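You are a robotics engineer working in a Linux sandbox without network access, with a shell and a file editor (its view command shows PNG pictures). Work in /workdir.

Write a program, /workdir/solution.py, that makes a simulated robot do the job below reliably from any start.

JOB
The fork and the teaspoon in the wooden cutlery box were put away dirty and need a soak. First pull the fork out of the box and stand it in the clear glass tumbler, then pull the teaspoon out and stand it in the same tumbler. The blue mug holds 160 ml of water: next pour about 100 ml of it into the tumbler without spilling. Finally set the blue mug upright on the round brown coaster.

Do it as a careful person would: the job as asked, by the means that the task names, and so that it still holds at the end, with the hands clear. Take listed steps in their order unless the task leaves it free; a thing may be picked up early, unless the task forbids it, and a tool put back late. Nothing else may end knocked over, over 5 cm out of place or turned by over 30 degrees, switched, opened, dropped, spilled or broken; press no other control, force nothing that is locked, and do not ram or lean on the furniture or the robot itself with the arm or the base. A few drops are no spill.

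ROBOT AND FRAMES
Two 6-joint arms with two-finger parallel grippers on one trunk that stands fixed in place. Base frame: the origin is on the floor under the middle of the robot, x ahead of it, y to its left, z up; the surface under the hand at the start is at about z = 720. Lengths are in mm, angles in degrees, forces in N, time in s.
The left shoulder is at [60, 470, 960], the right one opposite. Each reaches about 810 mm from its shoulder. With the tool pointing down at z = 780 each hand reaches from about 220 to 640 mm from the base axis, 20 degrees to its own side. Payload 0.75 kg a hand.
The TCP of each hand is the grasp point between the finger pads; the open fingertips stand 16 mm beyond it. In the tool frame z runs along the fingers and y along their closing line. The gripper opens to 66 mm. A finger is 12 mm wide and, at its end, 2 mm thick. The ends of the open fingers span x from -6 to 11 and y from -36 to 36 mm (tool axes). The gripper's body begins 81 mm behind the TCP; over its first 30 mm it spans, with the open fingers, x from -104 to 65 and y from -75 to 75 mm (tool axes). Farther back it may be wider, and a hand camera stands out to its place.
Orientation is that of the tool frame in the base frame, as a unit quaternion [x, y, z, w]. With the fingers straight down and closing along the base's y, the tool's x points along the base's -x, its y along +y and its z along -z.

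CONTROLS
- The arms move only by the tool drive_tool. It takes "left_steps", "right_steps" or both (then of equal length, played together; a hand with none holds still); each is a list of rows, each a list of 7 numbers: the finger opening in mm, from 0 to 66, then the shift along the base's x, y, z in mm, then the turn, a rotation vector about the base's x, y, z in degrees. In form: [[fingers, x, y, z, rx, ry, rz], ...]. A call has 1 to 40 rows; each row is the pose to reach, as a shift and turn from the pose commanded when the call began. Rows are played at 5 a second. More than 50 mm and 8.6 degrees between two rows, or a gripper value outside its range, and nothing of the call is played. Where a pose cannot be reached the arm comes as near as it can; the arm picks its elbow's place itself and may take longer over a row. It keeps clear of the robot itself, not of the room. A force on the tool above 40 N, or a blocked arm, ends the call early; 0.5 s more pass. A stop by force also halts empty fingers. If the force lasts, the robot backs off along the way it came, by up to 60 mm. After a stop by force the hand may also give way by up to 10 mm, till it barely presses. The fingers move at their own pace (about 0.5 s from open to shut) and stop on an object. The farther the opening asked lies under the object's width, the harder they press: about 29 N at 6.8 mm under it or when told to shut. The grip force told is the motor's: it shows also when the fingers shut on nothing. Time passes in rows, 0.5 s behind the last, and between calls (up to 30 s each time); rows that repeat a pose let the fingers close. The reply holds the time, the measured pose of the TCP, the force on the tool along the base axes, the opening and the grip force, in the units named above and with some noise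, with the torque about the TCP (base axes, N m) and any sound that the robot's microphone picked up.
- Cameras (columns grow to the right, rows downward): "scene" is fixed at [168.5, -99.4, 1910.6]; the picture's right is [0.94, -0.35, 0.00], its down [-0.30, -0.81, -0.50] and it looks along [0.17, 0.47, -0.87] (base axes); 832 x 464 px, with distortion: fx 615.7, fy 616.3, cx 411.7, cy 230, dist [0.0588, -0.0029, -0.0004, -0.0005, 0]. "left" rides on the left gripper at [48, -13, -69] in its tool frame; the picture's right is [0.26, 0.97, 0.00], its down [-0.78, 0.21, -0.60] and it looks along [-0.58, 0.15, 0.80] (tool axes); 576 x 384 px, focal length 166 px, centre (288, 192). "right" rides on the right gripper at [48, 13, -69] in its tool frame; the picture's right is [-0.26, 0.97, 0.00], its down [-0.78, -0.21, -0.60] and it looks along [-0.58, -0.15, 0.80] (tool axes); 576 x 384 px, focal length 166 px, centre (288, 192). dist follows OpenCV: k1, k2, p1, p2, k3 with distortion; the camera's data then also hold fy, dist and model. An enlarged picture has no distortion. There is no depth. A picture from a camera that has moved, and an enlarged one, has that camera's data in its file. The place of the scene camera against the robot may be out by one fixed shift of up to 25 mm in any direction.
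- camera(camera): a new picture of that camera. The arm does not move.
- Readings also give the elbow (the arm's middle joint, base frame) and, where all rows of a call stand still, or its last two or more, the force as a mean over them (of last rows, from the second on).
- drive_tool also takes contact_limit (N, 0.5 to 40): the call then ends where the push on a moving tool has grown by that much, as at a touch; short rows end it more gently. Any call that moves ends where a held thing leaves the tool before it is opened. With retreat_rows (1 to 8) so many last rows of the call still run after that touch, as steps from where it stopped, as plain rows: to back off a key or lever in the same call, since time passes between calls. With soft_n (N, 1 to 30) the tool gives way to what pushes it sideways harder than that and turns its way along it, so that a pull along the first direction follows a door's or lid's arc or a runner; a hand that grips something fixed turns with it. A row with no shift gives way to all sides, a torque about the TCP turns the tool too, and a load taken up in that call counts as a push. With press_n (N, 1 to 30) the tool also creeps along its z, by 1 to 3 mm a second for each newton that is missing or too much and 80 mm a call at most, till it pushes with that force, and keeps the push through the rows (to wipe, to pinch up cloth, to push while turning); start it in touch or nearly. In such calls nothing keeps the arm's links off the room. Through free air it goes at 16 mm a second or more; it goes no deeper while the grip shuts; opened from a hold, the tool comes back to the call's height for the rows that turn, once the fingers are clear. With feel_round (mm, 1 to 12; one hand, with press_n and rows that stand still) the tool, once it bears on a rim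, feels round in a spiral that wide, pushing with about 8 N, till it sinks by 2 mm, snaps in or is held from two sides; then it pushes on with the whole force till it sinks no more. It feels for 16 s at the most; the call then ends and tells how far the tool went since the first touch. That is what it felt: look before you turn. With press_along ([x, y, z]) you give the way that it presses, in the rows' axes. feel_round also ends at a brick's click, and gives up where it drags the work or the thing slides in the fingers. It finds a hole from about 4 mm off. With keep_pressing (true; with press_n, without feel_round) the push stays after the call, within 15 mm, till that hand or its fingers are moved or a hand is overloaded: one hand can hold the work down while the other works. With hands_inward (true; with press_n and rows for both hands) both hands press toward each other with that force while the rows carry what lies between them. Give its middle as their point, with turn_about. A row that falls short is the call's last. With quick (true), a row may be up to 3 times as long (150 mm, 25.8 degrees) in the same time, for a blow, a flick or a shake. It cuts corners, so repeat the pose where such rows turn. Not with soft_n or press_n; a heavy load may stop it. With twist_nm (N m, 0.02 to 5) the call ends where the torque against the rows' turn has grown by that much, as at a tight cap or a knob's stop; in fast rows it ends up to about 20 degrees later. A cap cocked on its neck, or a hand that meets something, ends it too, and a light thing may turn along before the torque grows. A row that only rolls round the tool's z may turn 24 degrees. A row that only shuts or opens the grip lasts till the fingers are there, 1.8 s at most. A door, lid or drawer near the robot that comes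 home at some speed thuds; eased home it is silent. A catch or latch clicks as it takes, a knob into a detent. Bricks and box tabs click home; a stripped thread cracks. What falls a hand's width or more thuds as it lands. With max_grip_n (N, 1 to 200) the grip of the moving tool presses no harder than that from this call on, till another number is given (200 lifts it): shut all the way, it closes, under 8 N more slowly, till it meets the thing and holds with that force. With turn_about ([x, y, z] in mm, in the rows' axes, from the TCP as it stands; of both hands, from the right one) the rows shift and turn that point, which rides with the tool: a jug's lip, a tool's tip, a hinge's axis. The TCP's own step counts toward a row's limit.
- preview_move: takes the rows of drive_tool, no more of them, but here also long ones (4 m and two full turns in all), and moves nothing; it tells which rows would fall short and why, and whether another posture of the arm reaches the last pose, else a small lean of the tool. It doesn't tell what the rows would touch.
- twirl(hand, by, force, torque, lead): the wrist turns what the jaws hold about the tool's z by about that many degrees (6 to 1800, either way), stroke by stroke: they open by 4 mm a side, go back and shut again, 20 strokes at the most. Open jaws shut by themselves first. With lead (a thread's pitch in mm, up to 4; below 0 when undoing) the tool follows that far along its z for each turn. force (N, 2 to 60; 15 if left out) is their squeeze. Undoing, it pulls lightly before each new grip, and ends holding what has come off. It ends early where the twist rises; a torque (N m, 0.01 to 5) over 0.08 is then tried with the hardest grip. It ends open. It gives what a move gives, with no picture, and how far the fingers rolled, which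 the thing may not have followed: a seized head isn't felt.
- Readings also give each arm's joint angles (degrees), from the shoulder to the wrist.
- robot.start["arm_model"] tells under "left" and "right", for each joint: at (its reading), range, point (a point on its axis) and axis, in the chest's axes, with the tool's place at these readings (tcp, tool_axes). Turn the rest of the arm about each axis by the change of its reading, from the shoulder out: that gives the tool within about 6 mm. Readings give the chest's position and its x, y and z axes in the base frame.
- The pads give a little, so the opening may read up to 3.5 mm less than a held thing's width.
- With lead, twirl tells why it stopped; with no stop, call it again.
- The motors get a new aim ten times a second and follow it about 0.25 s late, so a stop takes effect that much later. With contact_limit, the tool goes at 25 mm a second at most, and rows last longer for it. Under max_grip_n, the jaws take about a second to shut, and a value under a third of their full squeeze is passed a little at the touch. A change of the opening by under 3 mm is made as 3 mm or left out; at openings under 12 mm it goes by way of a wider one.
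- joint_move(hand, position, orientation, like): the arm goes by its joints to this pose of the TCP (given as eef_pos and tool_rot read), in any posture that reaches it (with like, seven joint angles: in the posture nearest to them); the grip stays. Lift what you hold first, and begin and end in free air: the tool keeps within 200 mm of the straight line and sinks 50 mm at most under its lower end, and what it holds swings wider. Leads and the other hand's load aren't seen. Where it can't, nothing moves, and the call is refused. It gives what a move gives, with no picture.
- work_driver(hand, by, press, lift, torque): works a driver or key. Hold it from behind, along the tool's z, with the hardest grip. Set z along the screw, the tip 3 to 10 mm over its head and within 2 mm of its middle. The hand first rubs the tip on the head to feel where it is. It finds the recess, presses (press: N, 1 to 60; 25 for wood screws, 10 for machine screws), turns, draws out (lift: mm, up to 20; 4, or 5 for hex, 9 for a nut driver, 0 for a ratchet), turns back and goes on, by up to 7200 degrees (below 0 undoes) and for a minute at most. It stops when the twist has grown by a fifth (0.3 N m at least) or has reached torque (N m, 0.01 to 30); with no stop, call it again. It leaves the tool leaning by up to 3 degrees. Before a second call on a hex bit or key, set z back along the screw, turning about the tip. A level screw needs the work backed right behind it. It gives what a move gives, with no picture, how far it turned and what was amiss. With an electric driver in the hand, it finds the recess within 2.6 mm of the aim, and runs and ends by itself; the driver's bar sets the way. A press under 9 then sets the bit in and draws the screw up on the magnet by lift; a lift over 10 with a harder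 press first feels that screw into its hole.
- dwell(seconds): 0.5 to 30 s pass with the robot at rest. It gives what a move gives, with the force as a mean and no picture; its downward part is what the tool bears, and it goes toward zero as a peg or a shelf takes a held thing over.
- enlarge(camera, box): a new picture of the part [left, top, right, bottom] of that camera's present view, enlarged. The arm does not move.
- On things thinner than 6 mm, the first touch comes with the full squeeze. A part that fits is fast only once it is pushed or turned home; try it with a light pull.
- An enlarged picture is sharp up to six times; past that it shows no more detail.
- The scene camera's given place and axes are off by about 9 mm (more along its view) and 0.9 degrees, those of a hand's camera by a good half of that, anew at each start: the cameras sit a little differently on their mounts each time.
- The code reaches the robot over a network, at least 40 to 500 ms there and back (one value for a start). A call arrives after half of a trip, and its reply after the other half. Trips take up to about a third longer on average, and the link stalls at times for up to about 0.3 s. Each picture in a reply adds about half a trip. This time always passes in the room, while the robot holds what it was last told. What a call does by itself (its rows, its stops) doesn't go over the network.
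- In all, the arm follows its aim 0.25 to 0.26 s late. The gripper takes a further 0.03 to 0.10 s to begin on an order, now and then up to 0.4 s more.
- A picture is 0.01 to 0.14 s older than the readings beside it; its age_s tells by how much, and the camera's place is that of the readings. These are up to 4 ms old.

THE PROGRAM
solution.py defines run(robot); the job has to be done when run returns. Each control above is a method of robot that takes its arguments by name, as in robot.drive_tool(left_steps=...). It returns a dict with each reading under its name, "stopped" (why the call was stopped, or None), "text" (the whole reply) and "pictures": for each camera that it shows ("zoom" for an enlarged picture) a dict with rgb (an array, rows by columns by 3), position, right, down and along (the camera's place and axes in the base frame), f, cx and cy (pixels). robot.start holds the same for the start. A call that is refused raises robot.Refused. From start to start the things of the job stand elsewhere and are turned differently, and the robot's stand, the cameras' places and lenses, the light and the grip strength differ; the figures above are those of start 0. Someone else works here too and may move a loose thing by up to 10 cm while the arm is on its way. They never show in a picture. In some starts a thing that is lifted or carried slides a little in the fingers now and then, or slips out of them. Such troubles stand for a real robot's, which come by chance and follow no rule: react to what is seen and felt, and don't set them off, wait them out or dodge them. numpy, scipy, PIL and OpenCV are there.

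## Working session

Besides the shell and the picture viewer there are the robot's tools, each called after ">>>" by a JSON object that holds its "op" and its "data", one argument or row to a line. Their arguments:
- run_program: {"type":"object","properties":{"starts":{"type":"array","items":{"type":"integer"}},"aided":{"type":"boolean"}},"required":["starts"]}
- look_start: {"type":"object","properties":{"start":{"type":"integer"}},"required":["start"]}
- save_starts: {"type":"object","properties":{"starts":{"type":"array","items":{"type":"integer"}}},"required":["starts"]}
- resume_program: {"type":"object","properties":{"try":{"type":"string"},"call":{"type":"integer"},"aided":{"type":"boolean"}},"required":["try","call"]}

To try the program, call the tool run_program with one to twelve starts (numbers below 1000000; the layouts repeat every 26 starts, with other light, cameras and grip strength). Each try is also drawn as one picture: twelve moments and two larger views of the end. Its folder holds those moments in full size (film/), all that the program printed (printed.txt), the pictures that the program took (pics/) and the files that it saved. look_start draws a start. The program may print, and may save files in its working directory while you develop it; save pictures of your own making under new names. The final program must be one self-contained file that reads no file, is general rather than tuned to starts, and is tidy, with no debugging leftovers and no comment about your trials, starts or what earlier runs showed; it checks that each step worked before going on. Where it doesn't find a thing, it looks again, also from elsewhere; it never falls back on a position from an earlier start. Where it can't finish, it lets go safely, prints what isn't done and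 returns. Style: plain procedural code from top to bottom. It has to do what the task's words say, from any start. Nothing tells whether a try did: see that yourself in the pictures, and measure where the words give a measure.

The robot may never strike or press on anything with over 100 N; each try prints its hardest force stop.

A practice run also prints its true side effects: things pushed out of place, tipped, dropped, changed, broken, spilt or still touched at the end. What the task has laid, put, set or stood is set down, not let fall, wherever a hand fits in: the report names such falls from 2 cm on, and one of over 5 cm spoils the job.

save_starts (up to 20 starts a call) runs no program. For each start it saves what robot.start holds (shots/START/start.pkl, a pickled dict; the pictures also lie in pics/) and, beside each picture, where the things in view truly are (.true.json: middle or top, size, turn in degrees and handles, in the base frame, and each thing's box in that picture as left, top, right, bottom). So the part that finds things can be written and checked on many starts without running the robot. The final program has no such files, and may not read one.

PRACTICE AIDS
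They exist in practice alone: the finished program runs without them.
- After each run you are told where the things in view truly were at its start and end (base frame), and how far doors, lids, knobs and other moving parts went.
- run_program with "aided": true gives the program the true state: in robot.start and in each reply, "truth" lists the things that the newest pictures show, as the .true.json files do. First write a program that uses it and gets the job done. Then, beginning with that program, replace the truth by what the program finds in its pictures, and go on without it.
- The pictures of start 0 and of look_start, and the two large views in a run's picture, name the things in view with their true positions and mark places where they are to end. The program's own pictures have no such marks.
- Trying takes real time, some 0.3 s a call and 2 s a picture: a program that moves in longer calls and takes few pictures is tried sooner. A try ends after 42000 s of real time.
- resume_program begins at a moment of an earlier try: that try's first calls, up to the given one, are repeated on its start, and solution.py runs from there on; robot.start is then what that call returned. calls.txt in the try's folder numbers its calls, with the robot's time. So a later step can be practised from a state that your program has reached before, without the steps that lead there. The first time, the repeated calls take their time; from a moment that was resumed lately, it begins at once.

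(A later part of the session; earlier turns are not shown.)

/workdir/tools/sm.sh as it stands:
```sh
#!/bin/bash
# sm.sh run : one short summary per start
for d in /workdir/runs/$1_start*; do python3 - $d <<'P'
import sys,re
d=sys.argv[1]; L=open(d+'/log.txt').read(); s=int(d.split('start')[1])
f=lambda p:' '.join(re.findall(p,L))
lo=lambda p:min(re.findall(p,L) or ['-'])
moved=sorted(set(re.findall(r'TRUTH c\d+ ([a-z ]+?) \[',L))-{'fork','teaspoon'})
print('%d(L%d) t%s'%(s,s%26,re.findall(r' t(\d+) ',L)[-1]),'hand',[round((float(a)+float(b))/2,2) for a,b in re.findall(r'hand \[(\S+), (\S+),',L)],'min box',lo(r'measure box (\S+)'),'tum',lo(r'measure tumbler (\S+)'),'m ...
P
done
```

>>> {"op": "run_program", "data": {
  "starts": [102,79,78,86,103,71,73,81,83,92,80,84]
}}

```text
start 102: the program ran to its end; ended at 624 s after 307 calls; force stops 0; side effects: none; picture: runs/035_start102/film.png
truly, at the start (base frame, mm): fork middle [609.0, -156.0, 804.0], turned 90.0 degrees; tumbler middle [339.0, -121.0, 766.0], turned 136.0 degrees; teaspoon middle [656.0, -170.0, 784.0], turned -92.0 degrees; mug middle [269.0, 114.0, 767.0], turned -86.0 degrees; coaster middle [479.0, 24.0, 723.0], turned 177.0 degrees; kettle lid middle [378.0, -316.0, 935.0], turned to -0.0 degrees (shut 0.0, open 82.0); lid middle [463.0, 140.0, 873.0], turned -80.0 degrees; lid middle [494.0, 280.0, 930.0], turned -90.0 degrees; kettle middle [355.0, -328.0, 835.0], turned -150.0 degrees; coffee jar middle [463.0, 140.0, 801.0], turned -80.0 degrees; mug middle [313.0, 253.0, 767.0], turned -90.0 degrees; water bottle middle [494.0, 280.0, 826.0], turned -90.0 degrees; kettle base middle [381.0, -314.0, 730.0], turned -90.0 degrees; sugar bowl lid middle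 [608.0, 100.0, 796.0], turned -70.0 degrees; lid middle [618.0, 260.0, 827.0], turned -85.0 degrees; sugar bowl middle [608.0, 100.0, 752.0], turned -70.0 degrees
truly, at the end (base frame, mm): fork middle [324.0, -150.0, 807.0], turned -131.0 degrees; tumbler middle [339.0, -121.0, 766.0], turned 136.0 degrees; teaspoon middle [337.0, -107.0, 788.0], turned -102.0 degrees; mug middle [475.0, 35.0, 773.0], turned 111.0 degrees; coaster middle [479.0, 24.0, 723.0], turned 177.0 degrees; kettle lid middle [378.0, -316.0, 935.0], turned to -0.0 degrees (shut 0.0, open 82.0); lid middle [494.0, 280.0, 930.0], turned -90.0 degrees; kettle middle [355.0, -328.0, 835.0], turned -150.0 degrees; mug middle [313.0, 253.0, 767.0], turned -90.0 degrees; water bottle middle [494.0, 280.0, 826.0], turned -90.0 degrees; kettle base middle [381.0, -314.0, 730.0], turned -90.0 degrees; lid middle [463.0, 140.0, 873.0], turned -80.0 degrees
truly, parts that move: kettle lid turns from 0 (shut) to 82 (open) degrees: -0 at the start, -0 to -0 on the way, -0 at the end; kettle switch turns from 0 (shut) to 14 (open) degrees: -0 at the start, -0 to -0 on the way, -0 at the end
Trying again: the mug slid in the fingers.
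The job is done: about 96 ml were poured.

start 79: the program ran to its end; ended at 744 s after 462 calls; force stops 0; side effects: mug tipped; spilled 56 ml or g; mug was dropped, not set down; something was spilt; picture: runs/035_start79/film.png
truly, at the start (base frame, mm): fork middle [577.0, -63.0, 804.0], turned 90.0 degrees; tumbler middle [265.0, -172.0, 766.0], turned 53.0 degrees; teaspoon middle [624.0, -77.0, 784.0], turned -92.0 degrees; mug middle [295.0, 115.0, 767.0], turned -154.0 degrees; coaster middle [451.0, -13.0, 723.0], turned -137.0 degrees; lid middle [432.0, 234.0, 873.0], turned -80.0 degrees; coffee jar middle [432.0, 234.0, 801.0], turned -80.0 degrees; kettle lid middle [345.0, -415.0, 935.0], turned to -0.0 degrees (shut 0.0, open 82.0); lid middle [462.0, 374.0, 930.0], turned -90.0 degrees; sugar bowl lid middle [577.0, 193.0, 796.0], turned -70.0 degrees; water bottle middle [462.0, 374.0, 826.0], turned -90.0 degrees; mug middle [282.0, 346.0, 767.0], turned -90.0 degrees; sugar bowl middle [577.0, 193.0, 752.0], turned -70.0 degrees; kettle middle [322.0, -428.0, 835.0], turned -150.0 degrees; lid middle [587.0, 353.0, 827.0], turned -85.0 degrees; cutlery box middle [600.0, -87.0, 767.0], turned -90.0 degrees
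truly, at the end (base frame, mm): fork middle [260.0, -202.0, 809.0], turned -107.0 degrees; tumbler middle [265.0, -172.0, 766.0], turned 53.0 degrees; teaspoon middle [272.0, -156.0, 787.0], turned -147.0 degrees; mug middle [447.0, -309.0, 751.0], turned 40.0 degrees; coaster middle [451.0, -13.0, 723.0], turned -137.0 degrees; kettle lid middle [345.0, -416.0, 935.0], turned to -0.0 degrees (shut 0.0, open 82.0); lid middle [462.0, 374.0, 930.0], turned -90.0 degrees; kettle middle [322.0, -428.0, 835.0], turned -150.0 degrees; lid middle [432.0, 234.0, 873.0], turned -80.0 degrees; water bottle middle [462.0, 374.0, 826.0], turned -90.0 degrees; mug middle [282.0, 346.0, 767.0], turned -90.0 degrees; kettle base middle [348.0, -413.0, 730.0], turned -90.0 degrees; lid middle [587.0, 353.0, 827.0], turned -85.0 degrees; coffee jar middle [432.0, 234.0, 801.0], turned -80.0 degrees
truly, parts that move: kettle lid turns from 0 (shut) to 82 (open) degrees: -0 at the start, -0 to -0 on the way, -0 at the end; kettle switch turns from 0 (shut) to 14 (open) degrees: -0 at the start, -0 to -0 on the way, -0 at the end
Trying again: a move ended early: stopped in row 10 (right hand): the held thing left the tool; the commanded pose is now the measured one.
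Trying again: the mug was not found.
Trying again: the mug was not found.
Trying again: the mug was not found.
Trying again: the mug was not found.
Stopping, since the mug was not found. Not done: set the mug on the coaster, confirm the result.

start 78: the program ran to its end; ended at 388 s after 218 calls; force stops 0; side effects: none; picture: runs/035_start78/film.png
truly, at the start (base frame, mm): fork middle [621.0, 496.0, 804.0], turned 96.0 degrees; tumbler middle [307.0, 390.0, 766.0], turned -58.0 degrees; teaspoon middle [669.0, 487.0, 784.0], turned -86.0 degrees; mug middle [272.0, 622.0, 767.0], turned 57.0 degrees; coaster middle [447.0, 511.0, 723.0], turned 102.0 degrees; kettle lid middle [416.0, 215.0, 935.0], turned to -0.0 degrees (shut 0.0, open 82.0); kettle switch middle [332.0, 156.0, 757.0], turned to -0.0 degrees (shut 0.0, open 14.0); kettle middle [394.0, 200.0, 835.0], turned -145.0 degrees; kettle base middle [418.0, 217.0, 730.0], turned -85.0 degrees; lid middle [448.0, 777.0, 873.0], turned -75.0 degrees; cutlery box middle [646.0, 475.0, 767.0], turned -85.0 degrees; coffee jar middle [448.0, 777.0, 801.0], turned -75.0 degrees
truly, at the end (base frame, mm): fork middle [329.0, 369.0, 809.0], turned -36.0 degrees; tumbler middle [307.0, 391.0, 766.0], turned -58.0 degrees; teaspoon middle [324.0, 400.0, 790.0], turned 171.0 degrees; mug middle [462.0, 508.0, 773.0], turned 9.0 degrees; coaster middle [447.0, 511.0, 723.0], turned 102.0 degrees; kettle lid middle [416.0, 215.0, 935.0], turned to -0.0 degrees (shut 0.0, open 82.0); kettle middle [394.0, 200.0, 835.0], turned -145.0 degrees
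truly, parts that move: kettle lid turns from 0 (shut) to 82 (open) degrees: -0 at the start, -0 to -0 on the way, -0 at the end; kettle switch turns from 0 (shut) to 14 (open) degrees: -0 at the start, -0 to -0 on the way, -0 at the end
The job is done: about 95 ml were poured.

start 86: the program ran to its end; ended at 337 s after 188 calls; force stops 0; side effects: none; picture: runs/035_start86/film.png
truly, at the start (base frame, mm): fork middle [572.0, -134.0, 804.0], turned 85.0 degrees; tumbler middle [451.0, -161.0, 766.0], turned 78.0 degrees; teaspoon middle [617.0, -152.0, 784.0], turned -97.0 degrees; mug middle [276.0, -6.0, 767.0], turned -66.0 degrees; coaster middle [429.0, -10.0, 723.0], turned 136.0 degrees; kettle lid middle [311.0, -450.0, 935.0], turned to -0.0 degrees (shut 0.0, open 82.0); lid middle [454.0, 174.0, 873.0], turned -85.0 degrees; coffee jar middle [454.0, 174.0, 801.0], turned -85.0 degrees; kettle middle [287.0, -461.0, 835.0], turned -154.0 degrees; lid middle [496.0, 311.0, 930.0], turned -95.0 degrees; cutlery box middle [592.0, -160.0, 767.0], turned -95.0 degrees; kettle base middle [314.0, -446.0, 730.0], turned -95.0 degrees; mug middle [315.0, 300.0, 767.0], turned -95.0 degrees; sugar bowl lid middle [594.0, 121.0, 796.0], turned -75.0 degrees; water bottle middle [496.0, 311.0, 826.0], turned -95.0 degrees
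truly, at the end (base frame, mm): fork middle [427.0, -179.0, 809.0], turned -148.0 degrees; tumbler middle [451.0, -161.0, 766.0], turned 78.0 degrees; teaspoon middle [469.0, -155.0, 788.0], turned 159.0 degrees; mug middle [427.0, -28.0, 773.0], turned -98.0 degrees; coaster middle [429.0, -10.0, 723.0], turned 136.0 degrees; kettle lid middle [311.0, -450.0, 935.0], turned to -0.0 degrees (shut 0.0, open 82.0); lid middle [496.0, 311.0, 930.0], turned -95.0 degrees; kettle middle [287.0, -461.0, 835.0], turned -154.0 degrees; mug middle [315.0, 300.0, 767.0], turned -95.0 degrees; kettle base middle [314.0, -446.0, 730.0], turned -95.0 degrees; water bottle middle [496.0, 311.0, 826.0], turned -95.0 degrees; lid middle [454.0, 174.0, 873.0], turned -85.0 degrees
truly, parts that move: kettle lid turns from 0 (shut) to 82 (open) degrees: -0 at the start, -0 to -0 on the way, -0 at the end; kettle switch turns from 0 (shut) to 14 (open) degrees: -0 at the start, -0 to -0 on the way, -0 at the end
The job is done: about 99 ml were poured.

start 103: the program ran to its end; ended at 358 s after 194 calls; force stops 0; side effects: none; picture: runs/035_start103/film.png
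truly, at the start (base frame, mm): fork middle [571.0, -155.0, 804.0], turned 93.0 degrees; tumbler middle [432.0, -152.0, 766.0], turned 2.0 degrees; teaspoon middle [619.0, -166.0, 784.0], turned -89.0 degrees; mug middle [314.0, -74.0, 767.0], turned 105.0 degrees; coaster middle [430.0, -45.0, 723.0], turned -87.0 degrees; lid middle [411.0, 134.0, 873.0], turned -77.0 degrees; kettle lid middle [352.0, -396.0, 935.0], turned to -0.0 degrees (shut 0.0, open 82.0); coffee jar middle [411.0, 134.0, 801.0], turned -77.0 degrees; lid middle [435.0, 275.0, 930.0], turned -87.0 degrees; sugar bowl lid middle [558.0, 101.0, 796.0], turned -67.0 degrees; kettle middle [329.0, -409.0, 835.0], turned -147.0 degrees; water bottle middle [435.0, 275.0, 826.0], turned -87.0 degrees; sugar bowl middle [558.0, 101.0, 752.0], turned -67.0 degrees; mug middle [256.0, 239.0, 767.0], turned -87.0 degrees; lid middle [560.0, 261.0, 827.0], turned -82.0 degrees; kettle base middle [354.0, -393.0, 730.0], turned -87.0 degrees
truly, at the end (base frame, mm): fork middle [425.0, -182.0, 809.0], turned -115.0 degrees; tumbler middle [432.0, -152.0, 766.0], turned 2.0 degrees; teaspoon middle [450.0, -146.0, 788.0], turned 160.0 degrees; mug middle [435.0, -30.0, 773.0], turned 92.0 degrees; coaster middle [431.0, -45.0, 723.0], turned -88.0 degrees; kettle lid middle [352.0, -396.0, 935.0], turned to -0.0 degrees (shut 0.0, open 82.0); lid middle [435.0, 275.0, 930.0], turned -87.0 degrees; kettle middle [329.0, -409.0, 835.0], turned -147.0 degrees; water bottle middle [435.0, 275.0, 826.0], turned -87.0 degrees; kettle base middle [354.0, -393.0, 730.0], turned -87.0 degrees; mug middle [256.0, 239.0, 767.0], turned -87.0 degrees; lid middle [411.0, 134.0, 873.0], turned -77.0 degrees
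truly, parts that move: kettle lid turns from 0 (shut) to 82 (open) degrees: -0 at the start, -0 to -0 on the way, -0 at the end; kettle switch turns from 0 (shut) to 14 (open) degrees: -0 at the start, -0 to -0 on the way, -0 at the end
The job is done: about 100 ml were poured.

start 71: the program ran to its end; ended at 343 s after 192 calls; force stops 0; side effects: none; picture: runs/035_start71/film.png
truly, at the start (base frame, mm): fork middle [563.0, -269.0, 804.0], turned 85.0 degrees; tumbler middle [272.0, -227.0, 766.0], turned -75.0 degrees; teaspoon middle [608.0, -286.0, 784.0], turned -96.0 degrees; mug middle [248.0, -57.0, 767.0], turned -15.0 degrees; coaster middle [440.0, -171.0, 723.0], turned -38.0 degrees; kettle lid middle [317.0, -430.0, 935.0], turned to -0.0 degrees (shut 0.0, open 82.0); lid middle [443.0, 39.0, 873.0], turned -85.0 degrees; lid middle [485.0, 176.0, 930.0], turned -95.0 degrees; coffee jar middle [443.0, 39.0, 801.0], turned -85.0 degrees; mug middle [303.0, 163.0, 767.0], turned -95.0 degrees; kettle middle [293.0, -441.0, 835.0], turned -155.0 degrees; water bottle middle [485.0, 176.0, 826.0], turned -95.0 degrees; sugar bowl lid middle [584.0, -13.0, 796.0], turned -75.0 degrees; lid middle [607.0, 145.0, 827.0], turned -90.0 degrees; kettle base middle [320.0, -428.0, 730.0], turned -95.0 degrees; sugar bowl middle [584.0, -13.0, 752.0], turned -75.0 degrees
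truly, at the end (base frame, mm): fork middle [256.0, -253.0, 809.0], turned -112.0 degrees; tumbler middle [272.0, -227.0, 766.0], turned -75.0 degrees; teaspoon middle [268.0, -215.0, 787.0], turned -71.0 degrees; mug middle [457.0, -179.0, 773.0], turned -18.0 degrees; coaster middle [440.0, -171.0, 723.0], turned -38.0 degrees; kettle lid middle [317.0, -430.0, 935.0], turned to -0.0 degrees (shut 0.0, open 82.0); kettle middle [293.0, -441.0, 835.0], turned -155.0 degrees; lid middle [485.0, 176.0, 930.0], turned -95.0 degrees; kettle base middle [320.0, -428.0, 730.0], turned -95.0 degrees
truly, parts that move: kettle lid turns from 0 (shut) to 82 (open) degrees: -0 at the start, -0 to -0 on the way, -0 at the end; kettle switch turns from 0 (shut) to 14 (open) degrees: -0 at the start, -0 to -0 on the way, -0 at the end
The job is done: about 100 ml were poured.

start 73: the program ran to its end; ended at 337 s after 190 calls; force stops 0; side effects: none; picture: runs/035_start73/film.png
truly, at the start (base frame, mm): fork middle [588.0, -177.0, 804.0], turned 96.0 degrees; tumbler middle [239.0, -173.0, 766.0], turned -172.0 degrees; teaspoon middle [636.0, -186.0, 784.0], turned -85.0 degrees; mug middle [257.0, 60.0, 767.0], turned 112.0 degrees; coaster middle [455.0, -148.0, 723.0], turned 46.0 degrees; lid middle [412.0, 103.0, 873.0], turned -74.0 degrees; kettle lid middle [377.0, -379.0, 935.0], turned to -0.0 degrees (shut 0.0, open 82.0); lid middle [427.0, 246.0, 930.0], turned -84.0 degrees; coffee jar middle [412.0, 103.0, 801.0], turned -74.0 degrees; kettle middle [355.0, -394.0, 835.0], turned -144.0 degrees; mug middle [251.0, 199.0, 767.0], turned -84.0 degrees; water bottle middle [427.0, 246.0, 826.0], turned -84.0 degrees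; sugar bowl lid middle [560.0, 79.0, 796.0], turned -64.0 degrees; lid middle [553.0, 239.0, 827.0], turned -79.0 degrees; sugar bowl middle [560.0, 79.0, 752.0], turned -64.0 degrees; kettle base middle [380.0, -377.0, 730.0], turned -84.0 degrees
truly, at the end (base frame, mm): fork middle [255.0, -147.0, 809.0], turned 49.0 degrees; tumbler middle [239.0, -173.0, 766.0], turned -172.0 degrees; teaspoon middle [247.0, -161.0, 788.0], turned -97.0 degrees; mug middle [472.0, -139.0, 773.0], turned 29.0 degrees; coaster middle [456.0, -148.0, 723.0], turned 46.0 degrees; kettle lid middle [377.0, -379.0, 935.0], turned to -0.0 degrees (shut 0.0, open 82.0); lid middle [427.0, 246.0, 930.0], turned -84.0 degrees; kettle middle [355.0, -394.0, 835.0], turned -144.0 degrees; water bottle middle [427.0, 246.0, 826.0], turned -84.0 degrees; kettle base middle [380.0, -377.0, 730.0], turned -84.0 degrees
truly, parts that move: kettle lid turns from 0 (shut) to 82 (open) degrees: -0 at the start, -0 to -0 on the way, -0 at the end; kettle switch turns from 0 (shut) to 14 (open) degrees: -0 at the start, -0 to -0 on the way, -0 at the end
The job is done: about 101 ml were poured.

start 81: the program ran to its end; ended at 691 s after 430 calls; force stops 0; side effects: spilled 8 ml or g; mug is still touched; mug was dropped, not set down; something was spilt; picture: runs/035_start81/film.png
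truly, at the start (base frame, mm): fork middle [623.0, -145.0, 804.0], turned 89.0 degrees; tumbler middle [276.0, -129.0, 766.0], turned 14.0 degrees; teaspoon middle [670.0, -159.0, 784.0], turned -92.0 degrees; mug middle [352.0, 88.0, 767.0], turned -93.0 degrees; coaster middle [416.0, -98.0, 723.0], turned -16.0 degrees; kettle lid middle [390.0, -317.0, 935.0], turned to -0.0 degrees (shut 0.0, open 82.0); kettle middle [366.0, -329.0, 835.0], turned -151.0 degrees; lid middle [481.0, 153.0, 873.0], turned -81.0 degrees; kettle switch middle [300.0, -366.0, 757.0], turned to -0.0 degrees (shut 0.0, open 14.0); kettle base middle [392.0, -314.0, 730.0], turned -91.0 degrees; lid middle [513.0, 293.0, 930.0], turned -91.0 degrees; coffee jar middle [481.0, 153.0, 801.0], turned -81.0 degrees; mug middle [333.0, 268.0, 767.0], turned -91.0 degrees; water bottle middle [513.0, 293.0, 826.0], turned -91.0 degrees; cutlery box middle [645.0, -169.0, 767.0], turned -91.0 degrees
truly, at the end (base frame, mm): fork middle [248.0, -129.0, 809.0], turned -175.0 degrees; tumbler middle [277.0, -129.0, 766.0], turned 13.0 degrees; teaspoon middle [265.0, -146.0, 791.0], turned 26.0 degrees; mug middle [238.0, -28.0, 769.0], turned 19.0 degrees; coaster middle [416.0, -98.0, 723.0], turned -16.0 degrees; kettle lid middle [390.0, -317.0, 935.0], turned to -0.0 degrees (shut 0.0, open 82.0); lid middle [513.0, 293.0, 930.0], turned -91.0 degrees; kettle middle [366.0, -329.0, 835.0], turned -151.0 degrees; mug middle [333.0, 268.0, 767.0], turned -91.0 degrees; water bottle middle [513.0, 293.0, 826.0], turned -91.0 degrees; kettle base middle [392.0, -314.0, 730.0], turned -91.0 degrees; lid middle [481.0, 153.0, 873.0], turned -81.0 degrees
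truly, parts that move: kettle lid turns from 0 (shut) to 82 (open) degrees: -0 at the start, -0 to -0 on the way, -0 at the end; kettle switch turns from 0 (shut) to 14 (open) degrees: -0 at the start, -0 to -0 on the way, -0 at the end
Trying again: a move ended early: stopped in row 11 (right hand): the held thing left the tool; the commanded pose is now the measured one.
Trying again: the mug was not found.
Trying again: the mug was not found.
Trying again: the mug was not found.
Trying again: the mug was not found.
Stopping, since the mug was not found. Not done: pour the water, set the mug on the coaster, confirm the result.

start 83: the program ran to its end; ended at 462 s after 242 calls; force stops 0; side effects: none; picture: runs/035_start83/film.png
truly, at the start (base frame, mm): fork middle [602.0, -111.0, 804.0], turned 96.0 degrees; tumbler middle [303.0, -107.0, 766.0], turned -179.0 degrees; teaspoon middle [651.0, -120.0, 784.0], turned -86.0 degrees; mug middle [258.0, 127.0, 767.0], turned -164.0 degrees; coaster middle [413.0, -35.0, 723.0], turned 107.0 degrees; kettle lid middle [396.0, -364.0, 935.0], turned to -0.0 degrees (shut 0.0, open 82.0); lid middle [427.0, 169.0, 873.0], turned -74.0 degrees; kettle middle [374.0, -379.0, 835.0], turned -144.0 degrees; coffee jar middle [427.0, 169.0, 801.0], turned -74.0 degrees; lid middle [443.0, 311.0, 930.0], turned -84.0 degrees; mug middle [267.0, 265.0, 767.0], turned -84.0 degrees; kettle switch middle [313.0, -424.0, 757.0], turned to -0.0 degrees (shut 0.0, open 14.0); kettle base middle [399.0, -362.0, 730.0], turned -84.0 degrees; water bottle middle [443.0, 311.0, 826.0], turned -84.0 degrees; sugar bowl lid middle [576.0, 144.0, 796.0], turned -64.0 degrees; sugar bowl middle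 [576.0, 144.0, 752.0], turned -64.0 degrees
truly, at the end (base frame, mm): fork middle [285.0, -132.0, 809.0], turned -135.0 degrees; tumbler middle [303.0, -107.0, 766.0], turned -179.0 degrees; teaspoon middle [312.0, -116.0, 787.0], turned 119.0 degrees; mug middle [412.0, -53.0, 773.0], turned -94.0 degrees; coaster middle [413.0, -35.0, 723.0], turned 107.0 degrees; kettle lid middle [396.0, -364.0, 935.0], turned to -0.0 degrees (shut 0.0, open 82.0); lid middle [443.0, 311.0, 930.0], turned -84.0 degrees; kettle middle [374.0, -379.0, 835.0], turned -144.0 degrees; water bottle middle [443.0, 311.0, 826.0], turned -84.0 degrees; lid middle [427.0, 169.0, 873.0], turned -74.0 degrees; mug middle [267.0, 265.0, 767.0], turned -84.0 degrees; kettle base middle [399.0, -362.0, 730.0], turned -84.0 degrees; lid middle [570.0, 304.0, 827.0], turned -79.0 degrees
truly, parts that move: kettle lid turns from 0 (shut) to 82 (open) degrees: -0 at the start, -0 to -0 on the way, -0 at the end; kettle switch turns from 0 (shut) to 14 (open) degrees: -0 at the start, -0 to -0 on the way, -0 at the end
The job is done: about 102 ml were poured.

start 92: the program ran to its end; ended at 485 s after 241 calls; force stops 0; side effects: none; picture: runs/035_start92/film.png
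truly, at the start (base frame, mm): fork middle [584.0, -160.0, 804.0], turned 92.0 degrees; tumbler middle [326.0, -133.0, 766.0], turned -153.0 degrees; teaspoon middle [631.0, -172.0, 784.0], turned -90.0 degrees; mug middle [243.0, 78.0, 767.0], turned -111.0 degrees; coaster middle [472.0, -159.0, 723.0], turned -55.0 degrees; lid middle [428.0, 132.0, 873.0], turned -78.0 degrees; kettle lid middle [361.0, -400.0, 935.0], turned to -0.0 degrees (shut 0.0, open 82.0); coffee jar middle [428.0, 132.0, 801.0], turned -78.0 degrees; lid middle [453.0, 273.0, 930.0], turned -88.0 degrees; sugar bowl lid middle [574.0, 97.0, 796.0], turned -68.0 degrees; water bottle middle [453.0, 273.0, 826.0], turned -88.0 degrees; kettle middle [338.0, -413.0, 835.0], turned -148.0 degrees; mug middle [274.0, 239.0, 767.0], turned -88.0 degrees; sugar bowl middle [574.0, 97.0, 752.0], turned -68.0 degrees; lid middle [579.0, 257.0, 827.0], turned -83.0 degrees; tea tin middle [579.0, 257.0, 776.0], turned -83.0 degrees
truly, at the end (base frame, mm): fork middle [319.0, -162.0, 809.0], turned -115.0 degrees; tumbler middle [326.0, -133.0, 766.0], turned -153.0 degrees; teaspoon middle [327.0, -119.0, 788.0], turned -112.0 degrees; mug middle [485.0, -173.0, 773.0], turned -50.0 degrees; coaster middle [472.0, -159.0, 723.0], turned -55.0 degrees; kettle lid middle [361.0, -400.0, 935.0], turned to -0.0 degrees (shut 0.0, open 82.0); lid middle [453.0, 273.0, 930.0], turned -88.0 degrees; kettle middle [338.0, -413.0, 835.0], turned -148.0 degrees; water bottle middle [453.0, 273.0, 826.0], turned -88.0 degrees; kettle base middle [364.0, -398.0, 730.0], turned -88.0 degrees; mug middle [274.0, 239.0, 767.0], turned -88.0 degrees; lid middle [428.0, 132.0, 873.0], turned -78.0 degrees
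truly, parts that move: kettle lid turns from 0 (shut) to 82 (open) degrees: -0 at the start, -0 to -0 on the way, -0 at the end; kettle switch turns from 0 (shut) to 14 (open) degrees: -0 at the start, -0 to -0 on the way, -0 at the end
The job is done: about 101 ml were poured.

start 80: the program ran to its end; ended at 351 s after 196 calls; force stops 0; side effects: none; picture: runs/035_start80/film.png
truly, at the start (base frame, mm): fork middle [588.0, -307.0, 804.0], turned 85.0 degrees; tumbler middle [276.0, -310.0, 766.0], turned 177.0 degrees; teaspoon middle [634.0, -325.0, 784.0], turned -97.0 degrees; mug middle [330.0, -91.0, 767.0], turned -180.0 degrees; coaster middle [459.0, -224.0, 723.0], turned -176.0 degrees; kettle lid middle [339.0, -493.0, 935.0], turned to -0.0 degrees (shut 0.0, open 82.0); kettle middle [315.0, -504.0, 835.0], turned -155.0 degrees; kettle base middle [342.0, -491.0, 730.0], turned -95.0 degrees; lid middle [513.0, 138.0, 930.0], turned -95.0 degrees; cutlery box middle [609.0, -333.0, 767.0], turned -95.0 degrees; water bottle middle [513.0, 138.0, 826.0], turned -95.0 degrees; mug middle [331.0, 127.0, 767.0], turned -95.0 degrees
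truly, at the end (base frame, mm): fork middle [283.0, -280.0, 809.0], turned 68.0 degrees; tumbler middle [276.0, -310.0, 766.0], turned 177.0 degrees; teaspoon middle [274.0, -323.0, 787.0], turned 64.0 degrees; mug middle [476.0, -221.0, 773.0], turned 3.0 degrees; coaster middle [459.0, -224.0, 723.0], turned -176.0 degrees; kettle lid middle [339.0, -493.0, 935.0], turned to -0.0 degrees (shut 0.0, open 82.0); kettle middle [315.0, -504.0, 835.0], turned -155.0 degrees; kettle base middle [342.0, -491.0, 730.0], turned -95.0 degrees; lid middle [513.0, 138.0, 930.0], turned -95.0 degrees
truly, parts that move: kettle lid turns from 0 (shut) to 82 (open) degrees: -0 at the start, -0 to -0 on the way, -0 at the end; kettle switch turns from 0 (shut) to 14 (open) degrees: -0 at the start, -0 to -0 on the way, -0 at the end
The job is done: about 98 ml were poured.

start 84: the program ran to its end; ended at 401 s after 185 calls; force stops 0; side effects: none; picture: runs/035_start84/film.png
truly, at the start (base frame, mm): fork middle [565.0, -181.0, 804.0], turned 96.0 degrees; tumbler middle [332.0, -227.0, 766.0], turned 113.0 degrees; teaspoon middle [613.0, -189.0, 784.0], turned -86.0 degrees; mug middle [280.0, -48.0, 767.0], turned 100.0 degrees; coaster middle [400.0, -64.0, 723.0], turned 87.0 degrees; lid middle [390.0, 99.0, 873.0], turned -74.0 degrees; kettle lid middle [357.0, -411.0, 935.0], turned to -0.0 degrees (shut 0.0, open 82.0); lid middle [405.0, 241.0, 930.0], turned -84.0 degrees; coffee jar middle [390.0, 99.0, 801.0], turned -74.0 degrees; sugar bowl lid middle [538.0, 74.0, 796.0], turned -64.0 degrees; water bottle middle [405.0, 241.0, 826.0], turned -84.0 degrees; kettle middle [335.0, -426.0, 835.0], turned -144.0 degrees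; sugar bowl middle [538.0, 74.0, 752.0], turned -64.0 degrees; lid middle [532.0, 234.0, 827.0], turned -79.0 degrees; mug middle [229.0, 195.0, 767.0], turned -84.0 degrees; tea tin middle [532.0, 234.0, 776.0], turned -79.0 degrees
truly, at the end (base frame, mm): fork middle [302.0, -234.0, 809.0], turned -157.0 degrees; tumbler middle [332.0, -227.0, 766.0], turned 113.0 degrees; teaspoon middle [335.0, -213.0, 788.0], turned -74.0 degrees; mug middle [423.0, -60.0, 773.0], turned 5.0 degrees; coaster middle [399.0, -64.0, 723.0], turned 87.0 degrees; kettle lid middle [357.0, -411.0, 935.0], turned to -0.0 degrees (shut 0.0, open 82.0); lid middle [405.0, 241.0, 930.0], turned -84.0 degrees; kettle middle [335.0, -426.0, 835.0], turned -144.0 degrees; kettle switch middle [273.0, -471.0, 757.0], turned to -0.0 degrees (shut 0.0, open 14.0); water bottle middle [405.0, 241.0, 826.0], turned -84.0 degrees; kettle base middle [359.0, -409.0, 730.0], turned -84.0 degrees; lid middle [532.0, 234.0, 827.0], turned -79.0 degrees
truly, parts that move: kettle lid turns from 0 (shut) to 82 (open) degrees: -0 at the start, -0 to -0 on the way, -0 at the end; kettle switch turns from 0 (shut) to 14 (open) degrees: -0 at the start, -0 to -0 on the way, -0 at the end
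The job is done: about 105 ml were poured.
```

```bash
cd /workdir; bash tools/sm.sh 035; cat tools/lg.sh; grep -n "" runs/035_start79/log.txt | grep -v TRUTH | cut -c1-190 | sed -n '45,135p'
```

```text
102(L24) t617 hand [0.71] min box 0.63 tum 0.49 mug 0.51 coa 0.70 hf 0.73 ht 0.76 hm 0.60 pf 0.31 pt 0.25 | slant 0 0 28 28 ml 163 154 160 159 162 162 53 39 37 81 63 poured 101 off 5 moved [] stops 0 retries 1
103(L25) t350 hand [0.5] min box 0.66 tum 0.57 mug 0.76 coa 0.61 hf 0.68 ht 0.71 hm 0.49 pf 0.48 pt 0.37 | slant 0 ml 160 161 160 59 60 poured 99 off 6 moved [] stops 0 retries 0
71(L19) t334 hand [0.69] min box 0.63 tum 0.44 mug 0.58 coa 0.70 hf 0.54 ht 0.59 hm 0.71 pf 0.54 pt 0.31 | slant 10 ml 158 158 158 47 58 poured 106 off 2 moved [] stops 0 retries 0
73(L21) t331 hand [0.66] min box 0.63 tum 0.44 mug 0.74 coa 0.69 hf 0.60 ht 0.66 hm 0.56 pf 0.49 pt 0.27 | slant 0 ml 162 161 161 59 62 poured 105 off 1 moved [] stops 0 retries 0
78(L0) t382 hand [0.15, 0.59] min box 0.65 tum 0.46 mug 0.63 coa 0.70 hf 0.57 ht 0.53 hm 0.56 pf 0.42 pt 0.45 | slant 10 ml 164 161 156 62 70 poured 100 off 6 moved [] stops 0 retries 0
79(L1) t736 hand [0.62] min box 0.61 tum 0.40 mug 0.00 coa 0.71 hf 0.71 ht 0.62 hm 0.60 pf 0.54 pt 0.42 | slant 0 0 20 ml 160 160 159 163 163 161 55 53 53 poured 106 off  moved [] stops 1 retries 5
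80(L2) t344 hand [0.8] min box 0.62 tum 0.48 mug 0.68 coa 0.64 hf 0.57 ht 0.60 hm 0.55 pf 0.48 pt 0.42 | slant 0 ml 160 158 157 53 62 poured 103 off 2 moved [] stops 0 retries 0
81(L3) t683 hand [0.69] min box 0.65 tum 0.55 mug 0.06 coa 0.67 hf 0.72 ht 0.56 hm 0.50 pf 0.43 pt 0.40 | slant 0 0 ml 159 158 158 164 161 161 poured  off  moved [] stops 1 retries 5
83(L5) t455 hand [0.59] min box 0.63 tum 0.26 mug 0.54 coa 0.73 hf 0.65 ht 0.70 hm 0.60 pf 0.45 pt 0.39 | slant 0 10 ml 162 161 159 162 156 156 55 59 poured 105 off 0 moved [] stops 0 retries 0
84(L6) t393 hand [0.58] min box 0.65 tum 0.48 mug 0.72 coa 0.72 hf 0.63 ht 0.74 hm 0.41 pf 0.45 pt 0.36 | slant 0 ml 164 160 158 54 59 poured 109 off 6 moved [] stops 0 retries 0
86(L8) t329 hand [0.83] min box 0.60 tum 0.42 mug 0.71 coa 0.67 hf 0.66 ht 0.68 hm 0.67 pf 0.45 pt 0.38 | slant 10 ml 163 160 160 57 65 poured 101 off 0 moved [] stops 0 retries 0
92(L14) t477 hand [0.67] min box 0.61 tum 0.54 mug 0.49 coa 0.65 hf 0.59 ht 0.67 hm 0.60 pf 0.41 pt 0.24 | slant 0 0 ml 155 156 161 163 161 161 57 63 poured 102 off 1 moved [] stops 0 retries 0
#!/bin/bash
# lg.sh run_start from_pic [to_pic]
f=/workdir/runs/${1/_/_start}/log.txt
awk -v a=$2 -v b=${3:-999} '{ if ($1 ~ /^[0-9]+$/) n=$1; if (n>=a && n<=b) print }' $f | grep -v "likely\|File \|^    [a-z_(]\|\^\^\|Traceback\|^$\| seen " | sed 's/  */ /g; s/np.int64//g' | cut -c1-170
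45: 30 c116 t238 measure tumbler 0.66 [ 267.3 -179.7  719.8] moved [-0.  -0.9 -2.2] [0.2 0.3 0. ] 
46: 31 c116 t238 plan stand the fork 154.0
47: 31 c117 t243 seen tumbler 0.0
48: 31 c119 t244 held fork 0.77 [ 4.6 -0.8  1.7] moved [-1.3  0.   0.6] [2.3 2.1 1.9] 
49: 32 c119 t244 stand fork [  32.1   17.   117.8   41.    84.6 -143.8]
50: 32 c121 t250 slid [0.8 0.8 0.1]
51: 32 c121 t250 snap down [ 215.7 -228.6  894.8] w 1.6
52: 32 c123 t251 held fork 0.74 [ 4.9 -1.1  2.7] moved [ 0.8 -0.5 -0.6] [-0.   2.   0.5] 
53: 33 c123 t251 seen tumbler 0.4
54: 33 c125 t253 measure tumbler 0.59 [ 267.3 -176.1  721.2] moved [-0.5  4.   1.4] [-0.1 -0.1 -0. ] 
55: 34 c131 t265 measure tumbler 0.72 [ 266.7 -179.4  719.9] moved [-0.5 -3.4 -1.3] [-0.1  0.7  0. ] 
56: 35 c136 t273 measure tumbler 0.68 [ 267.3 -177.4  722. ] moved [-0.6  1.9  2.2] [ 0.6  0.4 -0. ] 
57: 36 c138 t275 piece fork 0.54 [ 213.4 -248.3  866.3] moved [0. 0. 0.] [0. 0. 0.] 
58: 37 c138 t275 piece fork 0.64 [ 210.5 -249.   866.3] moved [ 1.8  2.4 -0. ] [-2.3  1.5  0.5] 
59: 38 c142 t285 measure box 0.74 [607.6 -99.4 720.7] moved [-2.7 -0.1 -0.8] [0.4 0.3 0. ] [-0.2 -0.2 -3.4  1.1 -1.1 -2.4]
60: 39 c143 t291 seen box 0.675
61: 39 c145 t292 measure box 0.67 [607.4 -99.5 721.5] moved [-0.7  0.6  0.9] [-0.1 -0.   0. ] [-0.2 -0.2 -3.4  1.1 -1.1 -2.4]
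62: 40 c145 t292 grasp teaspoon [ 43.2  58.6  53.2 -51.5  30.4  36. ] steep 24.0
63: 40 c147 t293 piece teaspoon 0.61 [631.9 -53.2 832.6] moved [ 0.3 -0.7  0.1] [ 0.4  0.1 -0.3] 
64: 41 c148 t297 slid [-0.4  0.5  1.2]
65: 41 c150 t302 lifted 0.0 28.2 [-0.9 -1.  -3.2]
66: 41 c152 t303 held teaspoon 0.69 [5.9 1.2 3. ] moved [-0.8  0.1 -2.2] [-4.   4.8  1.9] 
67: 42 c152 t303 plan stand the teaspoon 90.0
68: 42 c155 t310 measure tumbler 0.60 [ 268.1 -179.3  720. ] moved [ 0.3 -1.  -2. ] [0.2 0.4 0. ] 
69: 43 c155 t310 plan stand the teaspoon 81.0
70: 43 c156 t316 seen tumbler 0.0
71: 43 c158 t317 held teaspoon 0.62 [7.4 1.3 1.9] moved [-1.5 -0.4 -0.9] [-0.3  4.2  2.2] 
72: 44 c158 t317 stand teaspoon [  29.2   41.9   95.4   62.4   90.5 -103.9]
73: 44 c160 t323 slid [-0.  -0.8 -0.5]
74: 44 c160 t323 snap down [ 300.4 -140.6  856. ] w 0.0
75: 44 c162 t324 held teaspoon 0.68 [7.2 1.6 3. ] moved [ 1.2  0.1 -0.2] [-0.  -3.8 -2.1] 
76: 45 c162 t324 seen tumbler 0.475
77: 45 c164 t326 measure tumbler 0.66 [ 269.1 -180.6  723.1] moved [ 0.3 -1.   3.1] [0.2 0.6 0. ] 
78: 46 c170 t338 measure tumbler 0.79 [ 266.8 -178.2  721. ] moved [-3.2  2.7 -2.1] [ 0.5  0.7 -0. ] 
79: 47 c175 t347 measure tumbler 0.68 [ 268.3 -176.1  720.4] moved [ 0.4  2.9 -0.6] [ 1.  -0.5  0. ] 
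80: 48 c177 t348 piece fork 0.58 [ 248.8 -261.9  876.5] moved [0. 0. 0.] [0. 0. 0.] 
81: 49 c177 t348 piece fork 0.60 [ 245.  -261.5  875.6] moved [ 3.8  0.5 -0.7] [-1.4  2.1  0.1] 
82: 50 c177 t348 piece teaspoon 0.47 [ 306.  -142.6  836.4] moved [0. 0. 0.] [0. 0. 0.] 
83: 51 c177 t348 piece teaspoon 0.42 [ 309.5 -140.2  836.1] moved [ 0.4 -1.6  4. ] [1.8 3.2 4.9] 
84: 52 c180 t355 measure mug 0.82 [260.1 -14.3 725.7] moved [-0.7  0.8  0.1] [0.6 0.5 0. ] 
85: 53 c180 t355 water 50.0 0.067 tilt 0.0 ml 163 w 66.0
86: 53 c184 t361 measure mug 0.78 [260.2 -14.3 725.6] moved [-0.8  1.  -0.1] [ 0.5  0.5 -0. ] 
87: 54 c185 t366 seen mug 0.775
88: 54 c187 t367 measure mug 0.73 [261.  -14.1 725.2] moved [-0.   1.  -0.4] [ 0.6  0.2 -0. ] 
89: 55 c187 t367 grasp mug [62.2 38.3 83.6  3.4 57.4 16.2] slant 0 clear 37.302998
90: 55 c191 t374 slid [ 0.2 -0.1  1.9]
91: 55 c194 t377 held mug 0.60 [-1.9 35.2 77.1] moved [2.3 2.9 0.8] [ 1.4 -2.  -0.5] 
92: 56 c194 t377 water 50.0 0.054 tilt 2.5 ml 163 w 4.4
93: 56 c198 t385 held mug 0.65 [ 0.3 35.3 78.5] moved [-1.5 -1.7 -1.3] [-0.7  0.1  1.1] 
94: 57 c198 t385 water 49.25 0.069 tilt 1.8 ml 161 w 4.4
95: 57 c198 t385 plan pour 33.0
96: 57 c201 t393 measure tumbler 0.56 [ 267.2 -175.3  722.4] moved [-0.3  2.4  2. ] [0.8 0.2 0. ] 
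97: 58 c201 t393 plan pour 33.0
98: 58 c202 t398 seen tumbler 0.375
99: 58 c204 t400 measure tumbler 0.40 [ 268.2 -178.7  722.6] moved [ 0.6 -2.2  0.2] [ 0.4 -0.   0. ] 
100: 59 c206 t401 held mug 0.71 [ 1.1 36.3 78.8] moved [-1.3  0.  -0.3] [-0.1  0.8  0.1] 
101: 60 c206 t401 water 50.0 0.090 tilt 30.6 ml 163 w 4.4
102: 60 c207 t405 pour 150.0 [[65.0, 13.0, 115.0, -44.0, 66.0, 29.0], [78.0, 27.0, 114.0, -62.0, 89.0, 50.0]]
103: 60 c209 t406 held mug 0.70 [ 1.  36.2 78.8] moved [ 0.1 -0.   0. ] [ 0.  -0.2  0.1] 
104: 61 c209 t406 water 47.0 0.029 tilt 45.3 ml 152 w 4.4
105: 61 c213 t413 held mug 0.74 [ 0.9 36.4 78.7] moved [-0.1  0.2  0.1] [ 0.2  0.2 -0. ] 
106: 62 c213 t413 water 19.5 0.070 tilt 43.7 ml 57 w 4.4
107: 62 c213 t413 poured 74.54959604459087 {'full': 163.4299145874806, 'poured': 106.66619991494807}
108: 62 c213 t413 snap poured [ 329.1 -209.   909.1] w 4.4
109: 62 c214 t417 plan set the mug down 50.0
110: 62 c217 t422 held mug 0.70 [ 0.9 35.5 78.4] moved [ 0.6 -0.6  0.2] [-0.4 -0.4  0.1] 
111: 63 c217 t422 water 21.25 0.043 tilt 1.0 ml 55 w 4.4
112: 63 c219 t427 slid [ 0.5  0.1 -1.6]
113: 63 c221 t432 snap set [ 429.5 -252.8  800.4] w 4.4
114: 63 c227 t443 measure mug 0.81 [ 396.6 -230.4  723.1] moved [-3.6 -0.2  0.5] [ 0.4  0.1 -0. ] 
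115: 64 c228 t444 plan carry the mug 43.0
116: 64 c231 t449 measure mug 0.86 [ 396.4 -230.6  723.1] moved [-0.3  0.4 -0. ] [0.4 0.3 0. ] 
117: 65 c231 t449 plan carry the mug 43.0
118: 65 c232 t453 seen mug 0.8
119: 65 c234 t454 measure mug 0.81 [ 397.7 -230.1  722.8] moved [ 0.9  1.2 -0.3] [0.4 0.2 0. ] 
120: 66 c234 t454 grasp mug [ 33.8  39.3  84.   -3.3  75.2 -15.5] slant 20 clear 55.0
121: 66 c236 t459 slid [-0.  0. -1.]
122: 66 c239 t462 held mug 0.85 [-27.5  37.5  73.6] moved [-3.7  0.7  0.4] [1.8 0.8 2.3] 
123: 67 c239 t462 water 20.5 0.020 tilt 2.0 ml 53 w 7.0
124: 67 c243 t470 held mug 0.80 [-26.9  35.9  74.6] moved [ 0.6 -1.8 -0.7] [-1.5 -0.1 -0.4] 
125: 68 c243 t470 water 20.5 0.020 tilt 0.6 ml 53 w 7.0
126: 68 c243 t470 plan set the mug down 38.0
127:   [c244 t=474] stopped in row 10 (right hand): the held thing left the tool; the commanded pose is now the measured one
128:     c244 follow STOP err [ -2.7   1.8 -19.7  15.  -12.2 124.2] lever [  0. 428. 228. -44. -48.  10.] F [-6. -4. -2.] q [32. 30. 84.  4. 82.  8.] w 0.0 22.5
129: 68 c244 t473 retry a move ended early: stopped in row 10 (right hand): the held thing left the tool; the commanded pose is now the measured one
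130: 68 c247 t479 plan carry the mug 55.0
131: 68 c250 t484 measure mug 0.00 [ 405.8 -218.6  726. ] moved [-0.1 -0.  -0. ] [ 0. -0. -0.] 
132: 69 c255 t490 measure mug 0.06 [ 423.4 -201.8  726. ] moved [ 9.5 22.3 -0. ] [-0.1  0.  -0. ] 
133: 70 c260 t498 measure mug 0.08 [ 498.4 -322.3  726.6] moved [-8.8 27.   0.6] [-0.2 -0.1 -0. ] 
134: 71 c265 t504 measure mug 0.00 [ 405.5 -218.4  726. ] moved [-0.4  0.   0. ] [-0. -0. -0.] 
135: 72 c270 t510 measure mug 0.08 [ 498.4 -322.3  726.6] moved [-8.8 27.   0.6] [-0.2 -0.1 -0. ] 
```

```bash
cd /workdir && grep -n "" runs/035_start81/log.txt | grep -v TRUTH | cut -c1-190 | grep -B22 -A14 "left the tool; the" | head -60; cat tools/calls.py; cat tools/rec.py
```

```text
74: 44 c163 t325 snap down [ 229.1 -161.4  854.9] w 0.0
75: 44 c165 t326 held teaspoon 0.56 [6.8 1.4 3.1] moved [-0.6 -0.3 -0.6] [ 2.1 -3.1 -4.5] 
76: 45 c165 t326 seen tumbler 0.55
77: 45 c167 t327 measure tumbler 0.67 [ 261.4 -122.6  719.3] moved [-0.9 -0.7 -0.1] [ 0.1  0.  -0. ] 
78: 46 c173 t338 measure tumbler 0.73 [ 260.2 -122.   718.2] moved [-1.3  0.9 -1.2] [0.2 0.5 0. ] 
79: 47 c178 t346 measure tumbler 0.65 [ 261.8 -120.4  719.7] moved [0.8 1.8 1.5] [ 1.  -0.1  0. ] 
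80: 48 c180 t347 piece fork 0.51 [ 174.  -114.2  865.9] moved [0. 0. 0.] [0. 0. 0.] 
81: 49 c180 t347 piece fork 0.43 [ 176.6 -115.8  867.2] moved [-2.6 -2.   0.6] [ 1.1 -0.5  1.4] 
82: 50 c180 t347 piece teaspoon 0.40 [ 219.7 -163.5  847.5] moved [0. 0. 0.] [0. 0. 0.] 
83: 51 c180 t347 piece teaspoon 0.50 [ 221.6 -171.3  848.2] moved [-2.7  7.2 -2.4] [-5.1 -5.2  7.4] 
84: 52 c183 t353 measure mug 0.82 [258.1  22.4 722.5] moved [-1.6  1.6 -0.6] [ 0.8  0.7 -0. ] 
85: 53 c183 t353 water 50.25 0.069 tilt 0.0 ml 164 w 66.0
86: 53 c187 t362 measure mug 0.81 [257.2  20.6 721.7] moved [-1.4 -0.6 -0.8] [-0.1 -0.2  0. ] 
87: 54 c188 t366 seen mug 0.8
88: 54 c190 t367 measure mug 0.84 [258.3  20.5 721.7] moved [1.5 0.  0. ] [ 0.1 -0.3 -0. ] 
89: 55 c190 t367 grasp mug [67.6 39.7 81.8 -1.8 55.5 84.8] slant 0 clear 25.021797
90: 55 c193 t373 slid [ 0.  -0.3 -0.8]
91: 55 c196 t376 held mug 0.72 [ 0.5 37.  74.1] moved [1.3 1.1 0.1] [ 0.3 -0.6 -0.4] 
92: 56 c196 t376 water 49.25 0.097 tilt 0.6 ml 161 w 4.2
93: 56 c200 t383 held mug 0.60 [ 1.7 34.7 75.4] moved [-1.2 -2.3 -1.3] [-2.3  0.5  0.5] 
94: 57 c200 t383 water 49.25 0.087 tilt 1.1 ml 161 w 4.2
95: 57 c200 t383 plan pour 27.0
96:   [c201 t=388] stopped in row 11 (right hand): the held thing left the tool; the commanded pose is now the measured one
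97:     c201 follow STOP err [  0.3  -1.1   1.6   0.1   0.8 -11.9] lever [  0. 534. 349. -17.  52.  -2.] F [2. 8. 4.] q [69. 26. 73. -1. 75. 58.] w 0.0 26.1
98: 57 c201 t387 retry a move ended early: stopped in row 11 (right hand): the held thing left the tool; the commanded pose is now the measured one
99: 57 c207 t396 measure mug 0.06 [227.9  25.7 726. ] moved [ 2.2 -0.2  0. ] [-0.  0. -0.] 
100: 58 c212 t402 measure mug 0.31 [197.7 -29.8 726.9] moved [-4.2 -0.7  0.9] [ 0.1 -0.6 -0. ] 
101: 59 c217 t408 measure mug 0.07 [227.1  25.2 726. ] moved [ 1.3 -0.6  0. ] [-0.  0. -0.] 
102: 60 c222 t414 measure mug 0.27 [197.6 -29.9 727.6] moved [-4.4 -0.8  1.6] [ 0.1 -0.7 -0. ] 
103: 61 c227 t420 measure mug 0.07 [226.7  24.8 726.1] moved [ 0.8 -0.9  0.1] [-0.  0.  0.] 
104: 62 c232 t426 measure mug 0.33 [198.  -30.2 727.1] moved [-4.  -1.1  1.1] [ 0.1 -0.8  0. ] 
105: 63 c237 t433 measure mug 0.07 [226.8  24.9 726. ] moved [ 0.9 -0.9  0. ] [-0.  0. -0.] 
106: 64 c242 t439 measure mug 0.27 [197.5 -30.4 727.2] moved [-4.5 -1.2  1.2] [ 0.2 -0.7  0. ] 
107: 65 c244 t440 retry the mug was not found
108: 65 c250 t448 measure mug 0.07 [226.6  24.8 726. ] moved [ 0.7 -0.9 -0. ] [ 0.  0. -0.] 
109: 66 c255 t455 measure mug 0.31 [197.9 -30.2 727.5] moved [-4.1 -1.1  1.5] [ 0.1 -0.7 -0. ] 
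110: 67 c260 t461 measure mug 0.07 [227.7  25.2 726.1] moved [ 1.9 -0.7  0.1] [-0.  0.  0.] 
111: 68 c265 t467 measure mug 0.28 [197.7 -30.1 727.1] moved [-4.3 -0.9  1.1] [ 0.1 -0.7 -0. ] 
112: 69 c270 t473 measure mug 0.07 [226.9  24.7 726.1] moved [ 1.  -1.   0.1] [-0.  0.  0.] 
import sys; sys.path.insert(0,'/workdir/tools')
from dbg import *
t=tape('/workdir/runs/'+sys.argv[1]); h=sys.argv[4] if len(sys.argv)>4 else 'right'
for i in range(int(sys.argv[2]),min(len(t),int(sys.argv[3])+1)):
    n,k,r=t[i]
    if isinstance(r,str): print(i,n,r); continue
    if h+'_force' not in r: continue
    rows=np.array(k.get(h+'_steps',[[0]*7]))
    print(i,n[:5],'t%.0f'%r['time_s'],len(rows),rows[-1],np.array(r[h+'_eef_pos']),'F',np.array(r[h+'_force']),'w',r[h+'_grip_width'],np.array(r[h+'_joint angles'])[[0,1,3,4,5,6]].round())
"dev wrapper: records every call and reply; replays them offline"
import pickle, types, numpy as np, time
np.set_printoptions(precision=1,suppress=True,linewidth=200)
def notes(r): return [l for l in r.get('text','').split('\n') if l and not l.startswith(('left_','right_','chest','time','left joints','right joints','picture','Picture'))]
class Rec:
    def __init__(s,robot):
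        s.robot=robot; s.start=robot.start; s.Refused=robot.Refused; s.f=open('tape.pkl','wb'); pickle.dump(robot.start,s.f); s.n=0; s.seen={}; [s.seen.setdefault(x['name'],[]).append(np.array(x['centre'])) for x in robot.start.get('truth',[])]
    def __getattr__(s,name):
        def call(**kw):
            try: r=getattr(s.robot,name)(**kw)
            except s.Refused as e:
                pickle.dump((name,kw,str(e)),s.f); s.f.flush(); raise
            s.n+=1; pickle.dump((name,kw,{k:v for k,v in r.items() if k!='pictures'}),s.f); s.f.flush()
            for x in r.get('truth',[]):
                c=np.array(x['centre']); olds=s.seen.setdefault(x['name'],[]); i=np.argmin([np.linalg.norm(o-c) for o in olds]) if olds else -1
                if i<0 or (x['name'] in('mug','lid') and np.linalg.norm(olds[i]-c)>125 and len(olds)<(2 if x['name']=='mug' else 3)): olds.append(c)
                elif np.linalg.norm(olds[i]-c)>4:
                    if x['name']!=s.held(): s.say('   TRUTH c%d'%s.n,x['name'],olds[i],'->',c,x.get('yaw'))
                    olds[i]=c
            if name=='drive_tool' and (r['stopped'] or 'out of reach' in r['text']): s.say('   [c%d t=%.0f]'%(s.n,r['time_s']),notes(r)[-1][:110])
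            return r
        return call
def tape(d):
    f=open(d+'/tape.pkl','rb'); out=[]
    while True:
        try: out.append(pickle.load(f))
        except Exception: return out
class Play:
    class Refused(Exception): pass
    def __init__(s,d):
        s.t=tape(d); s.start=s.t[0]; s.n=0
    def __getattr__(s,name):
        def call(**kw):
            s.n+=1; n,k,r=s.t[s.n]
            if n!=name: raise SystemExit('diverged at %d: %s vs %s'%(s.n,name,n))
            if isinstance(r,str): raise s.Refused(r)
            return r
        return call
```

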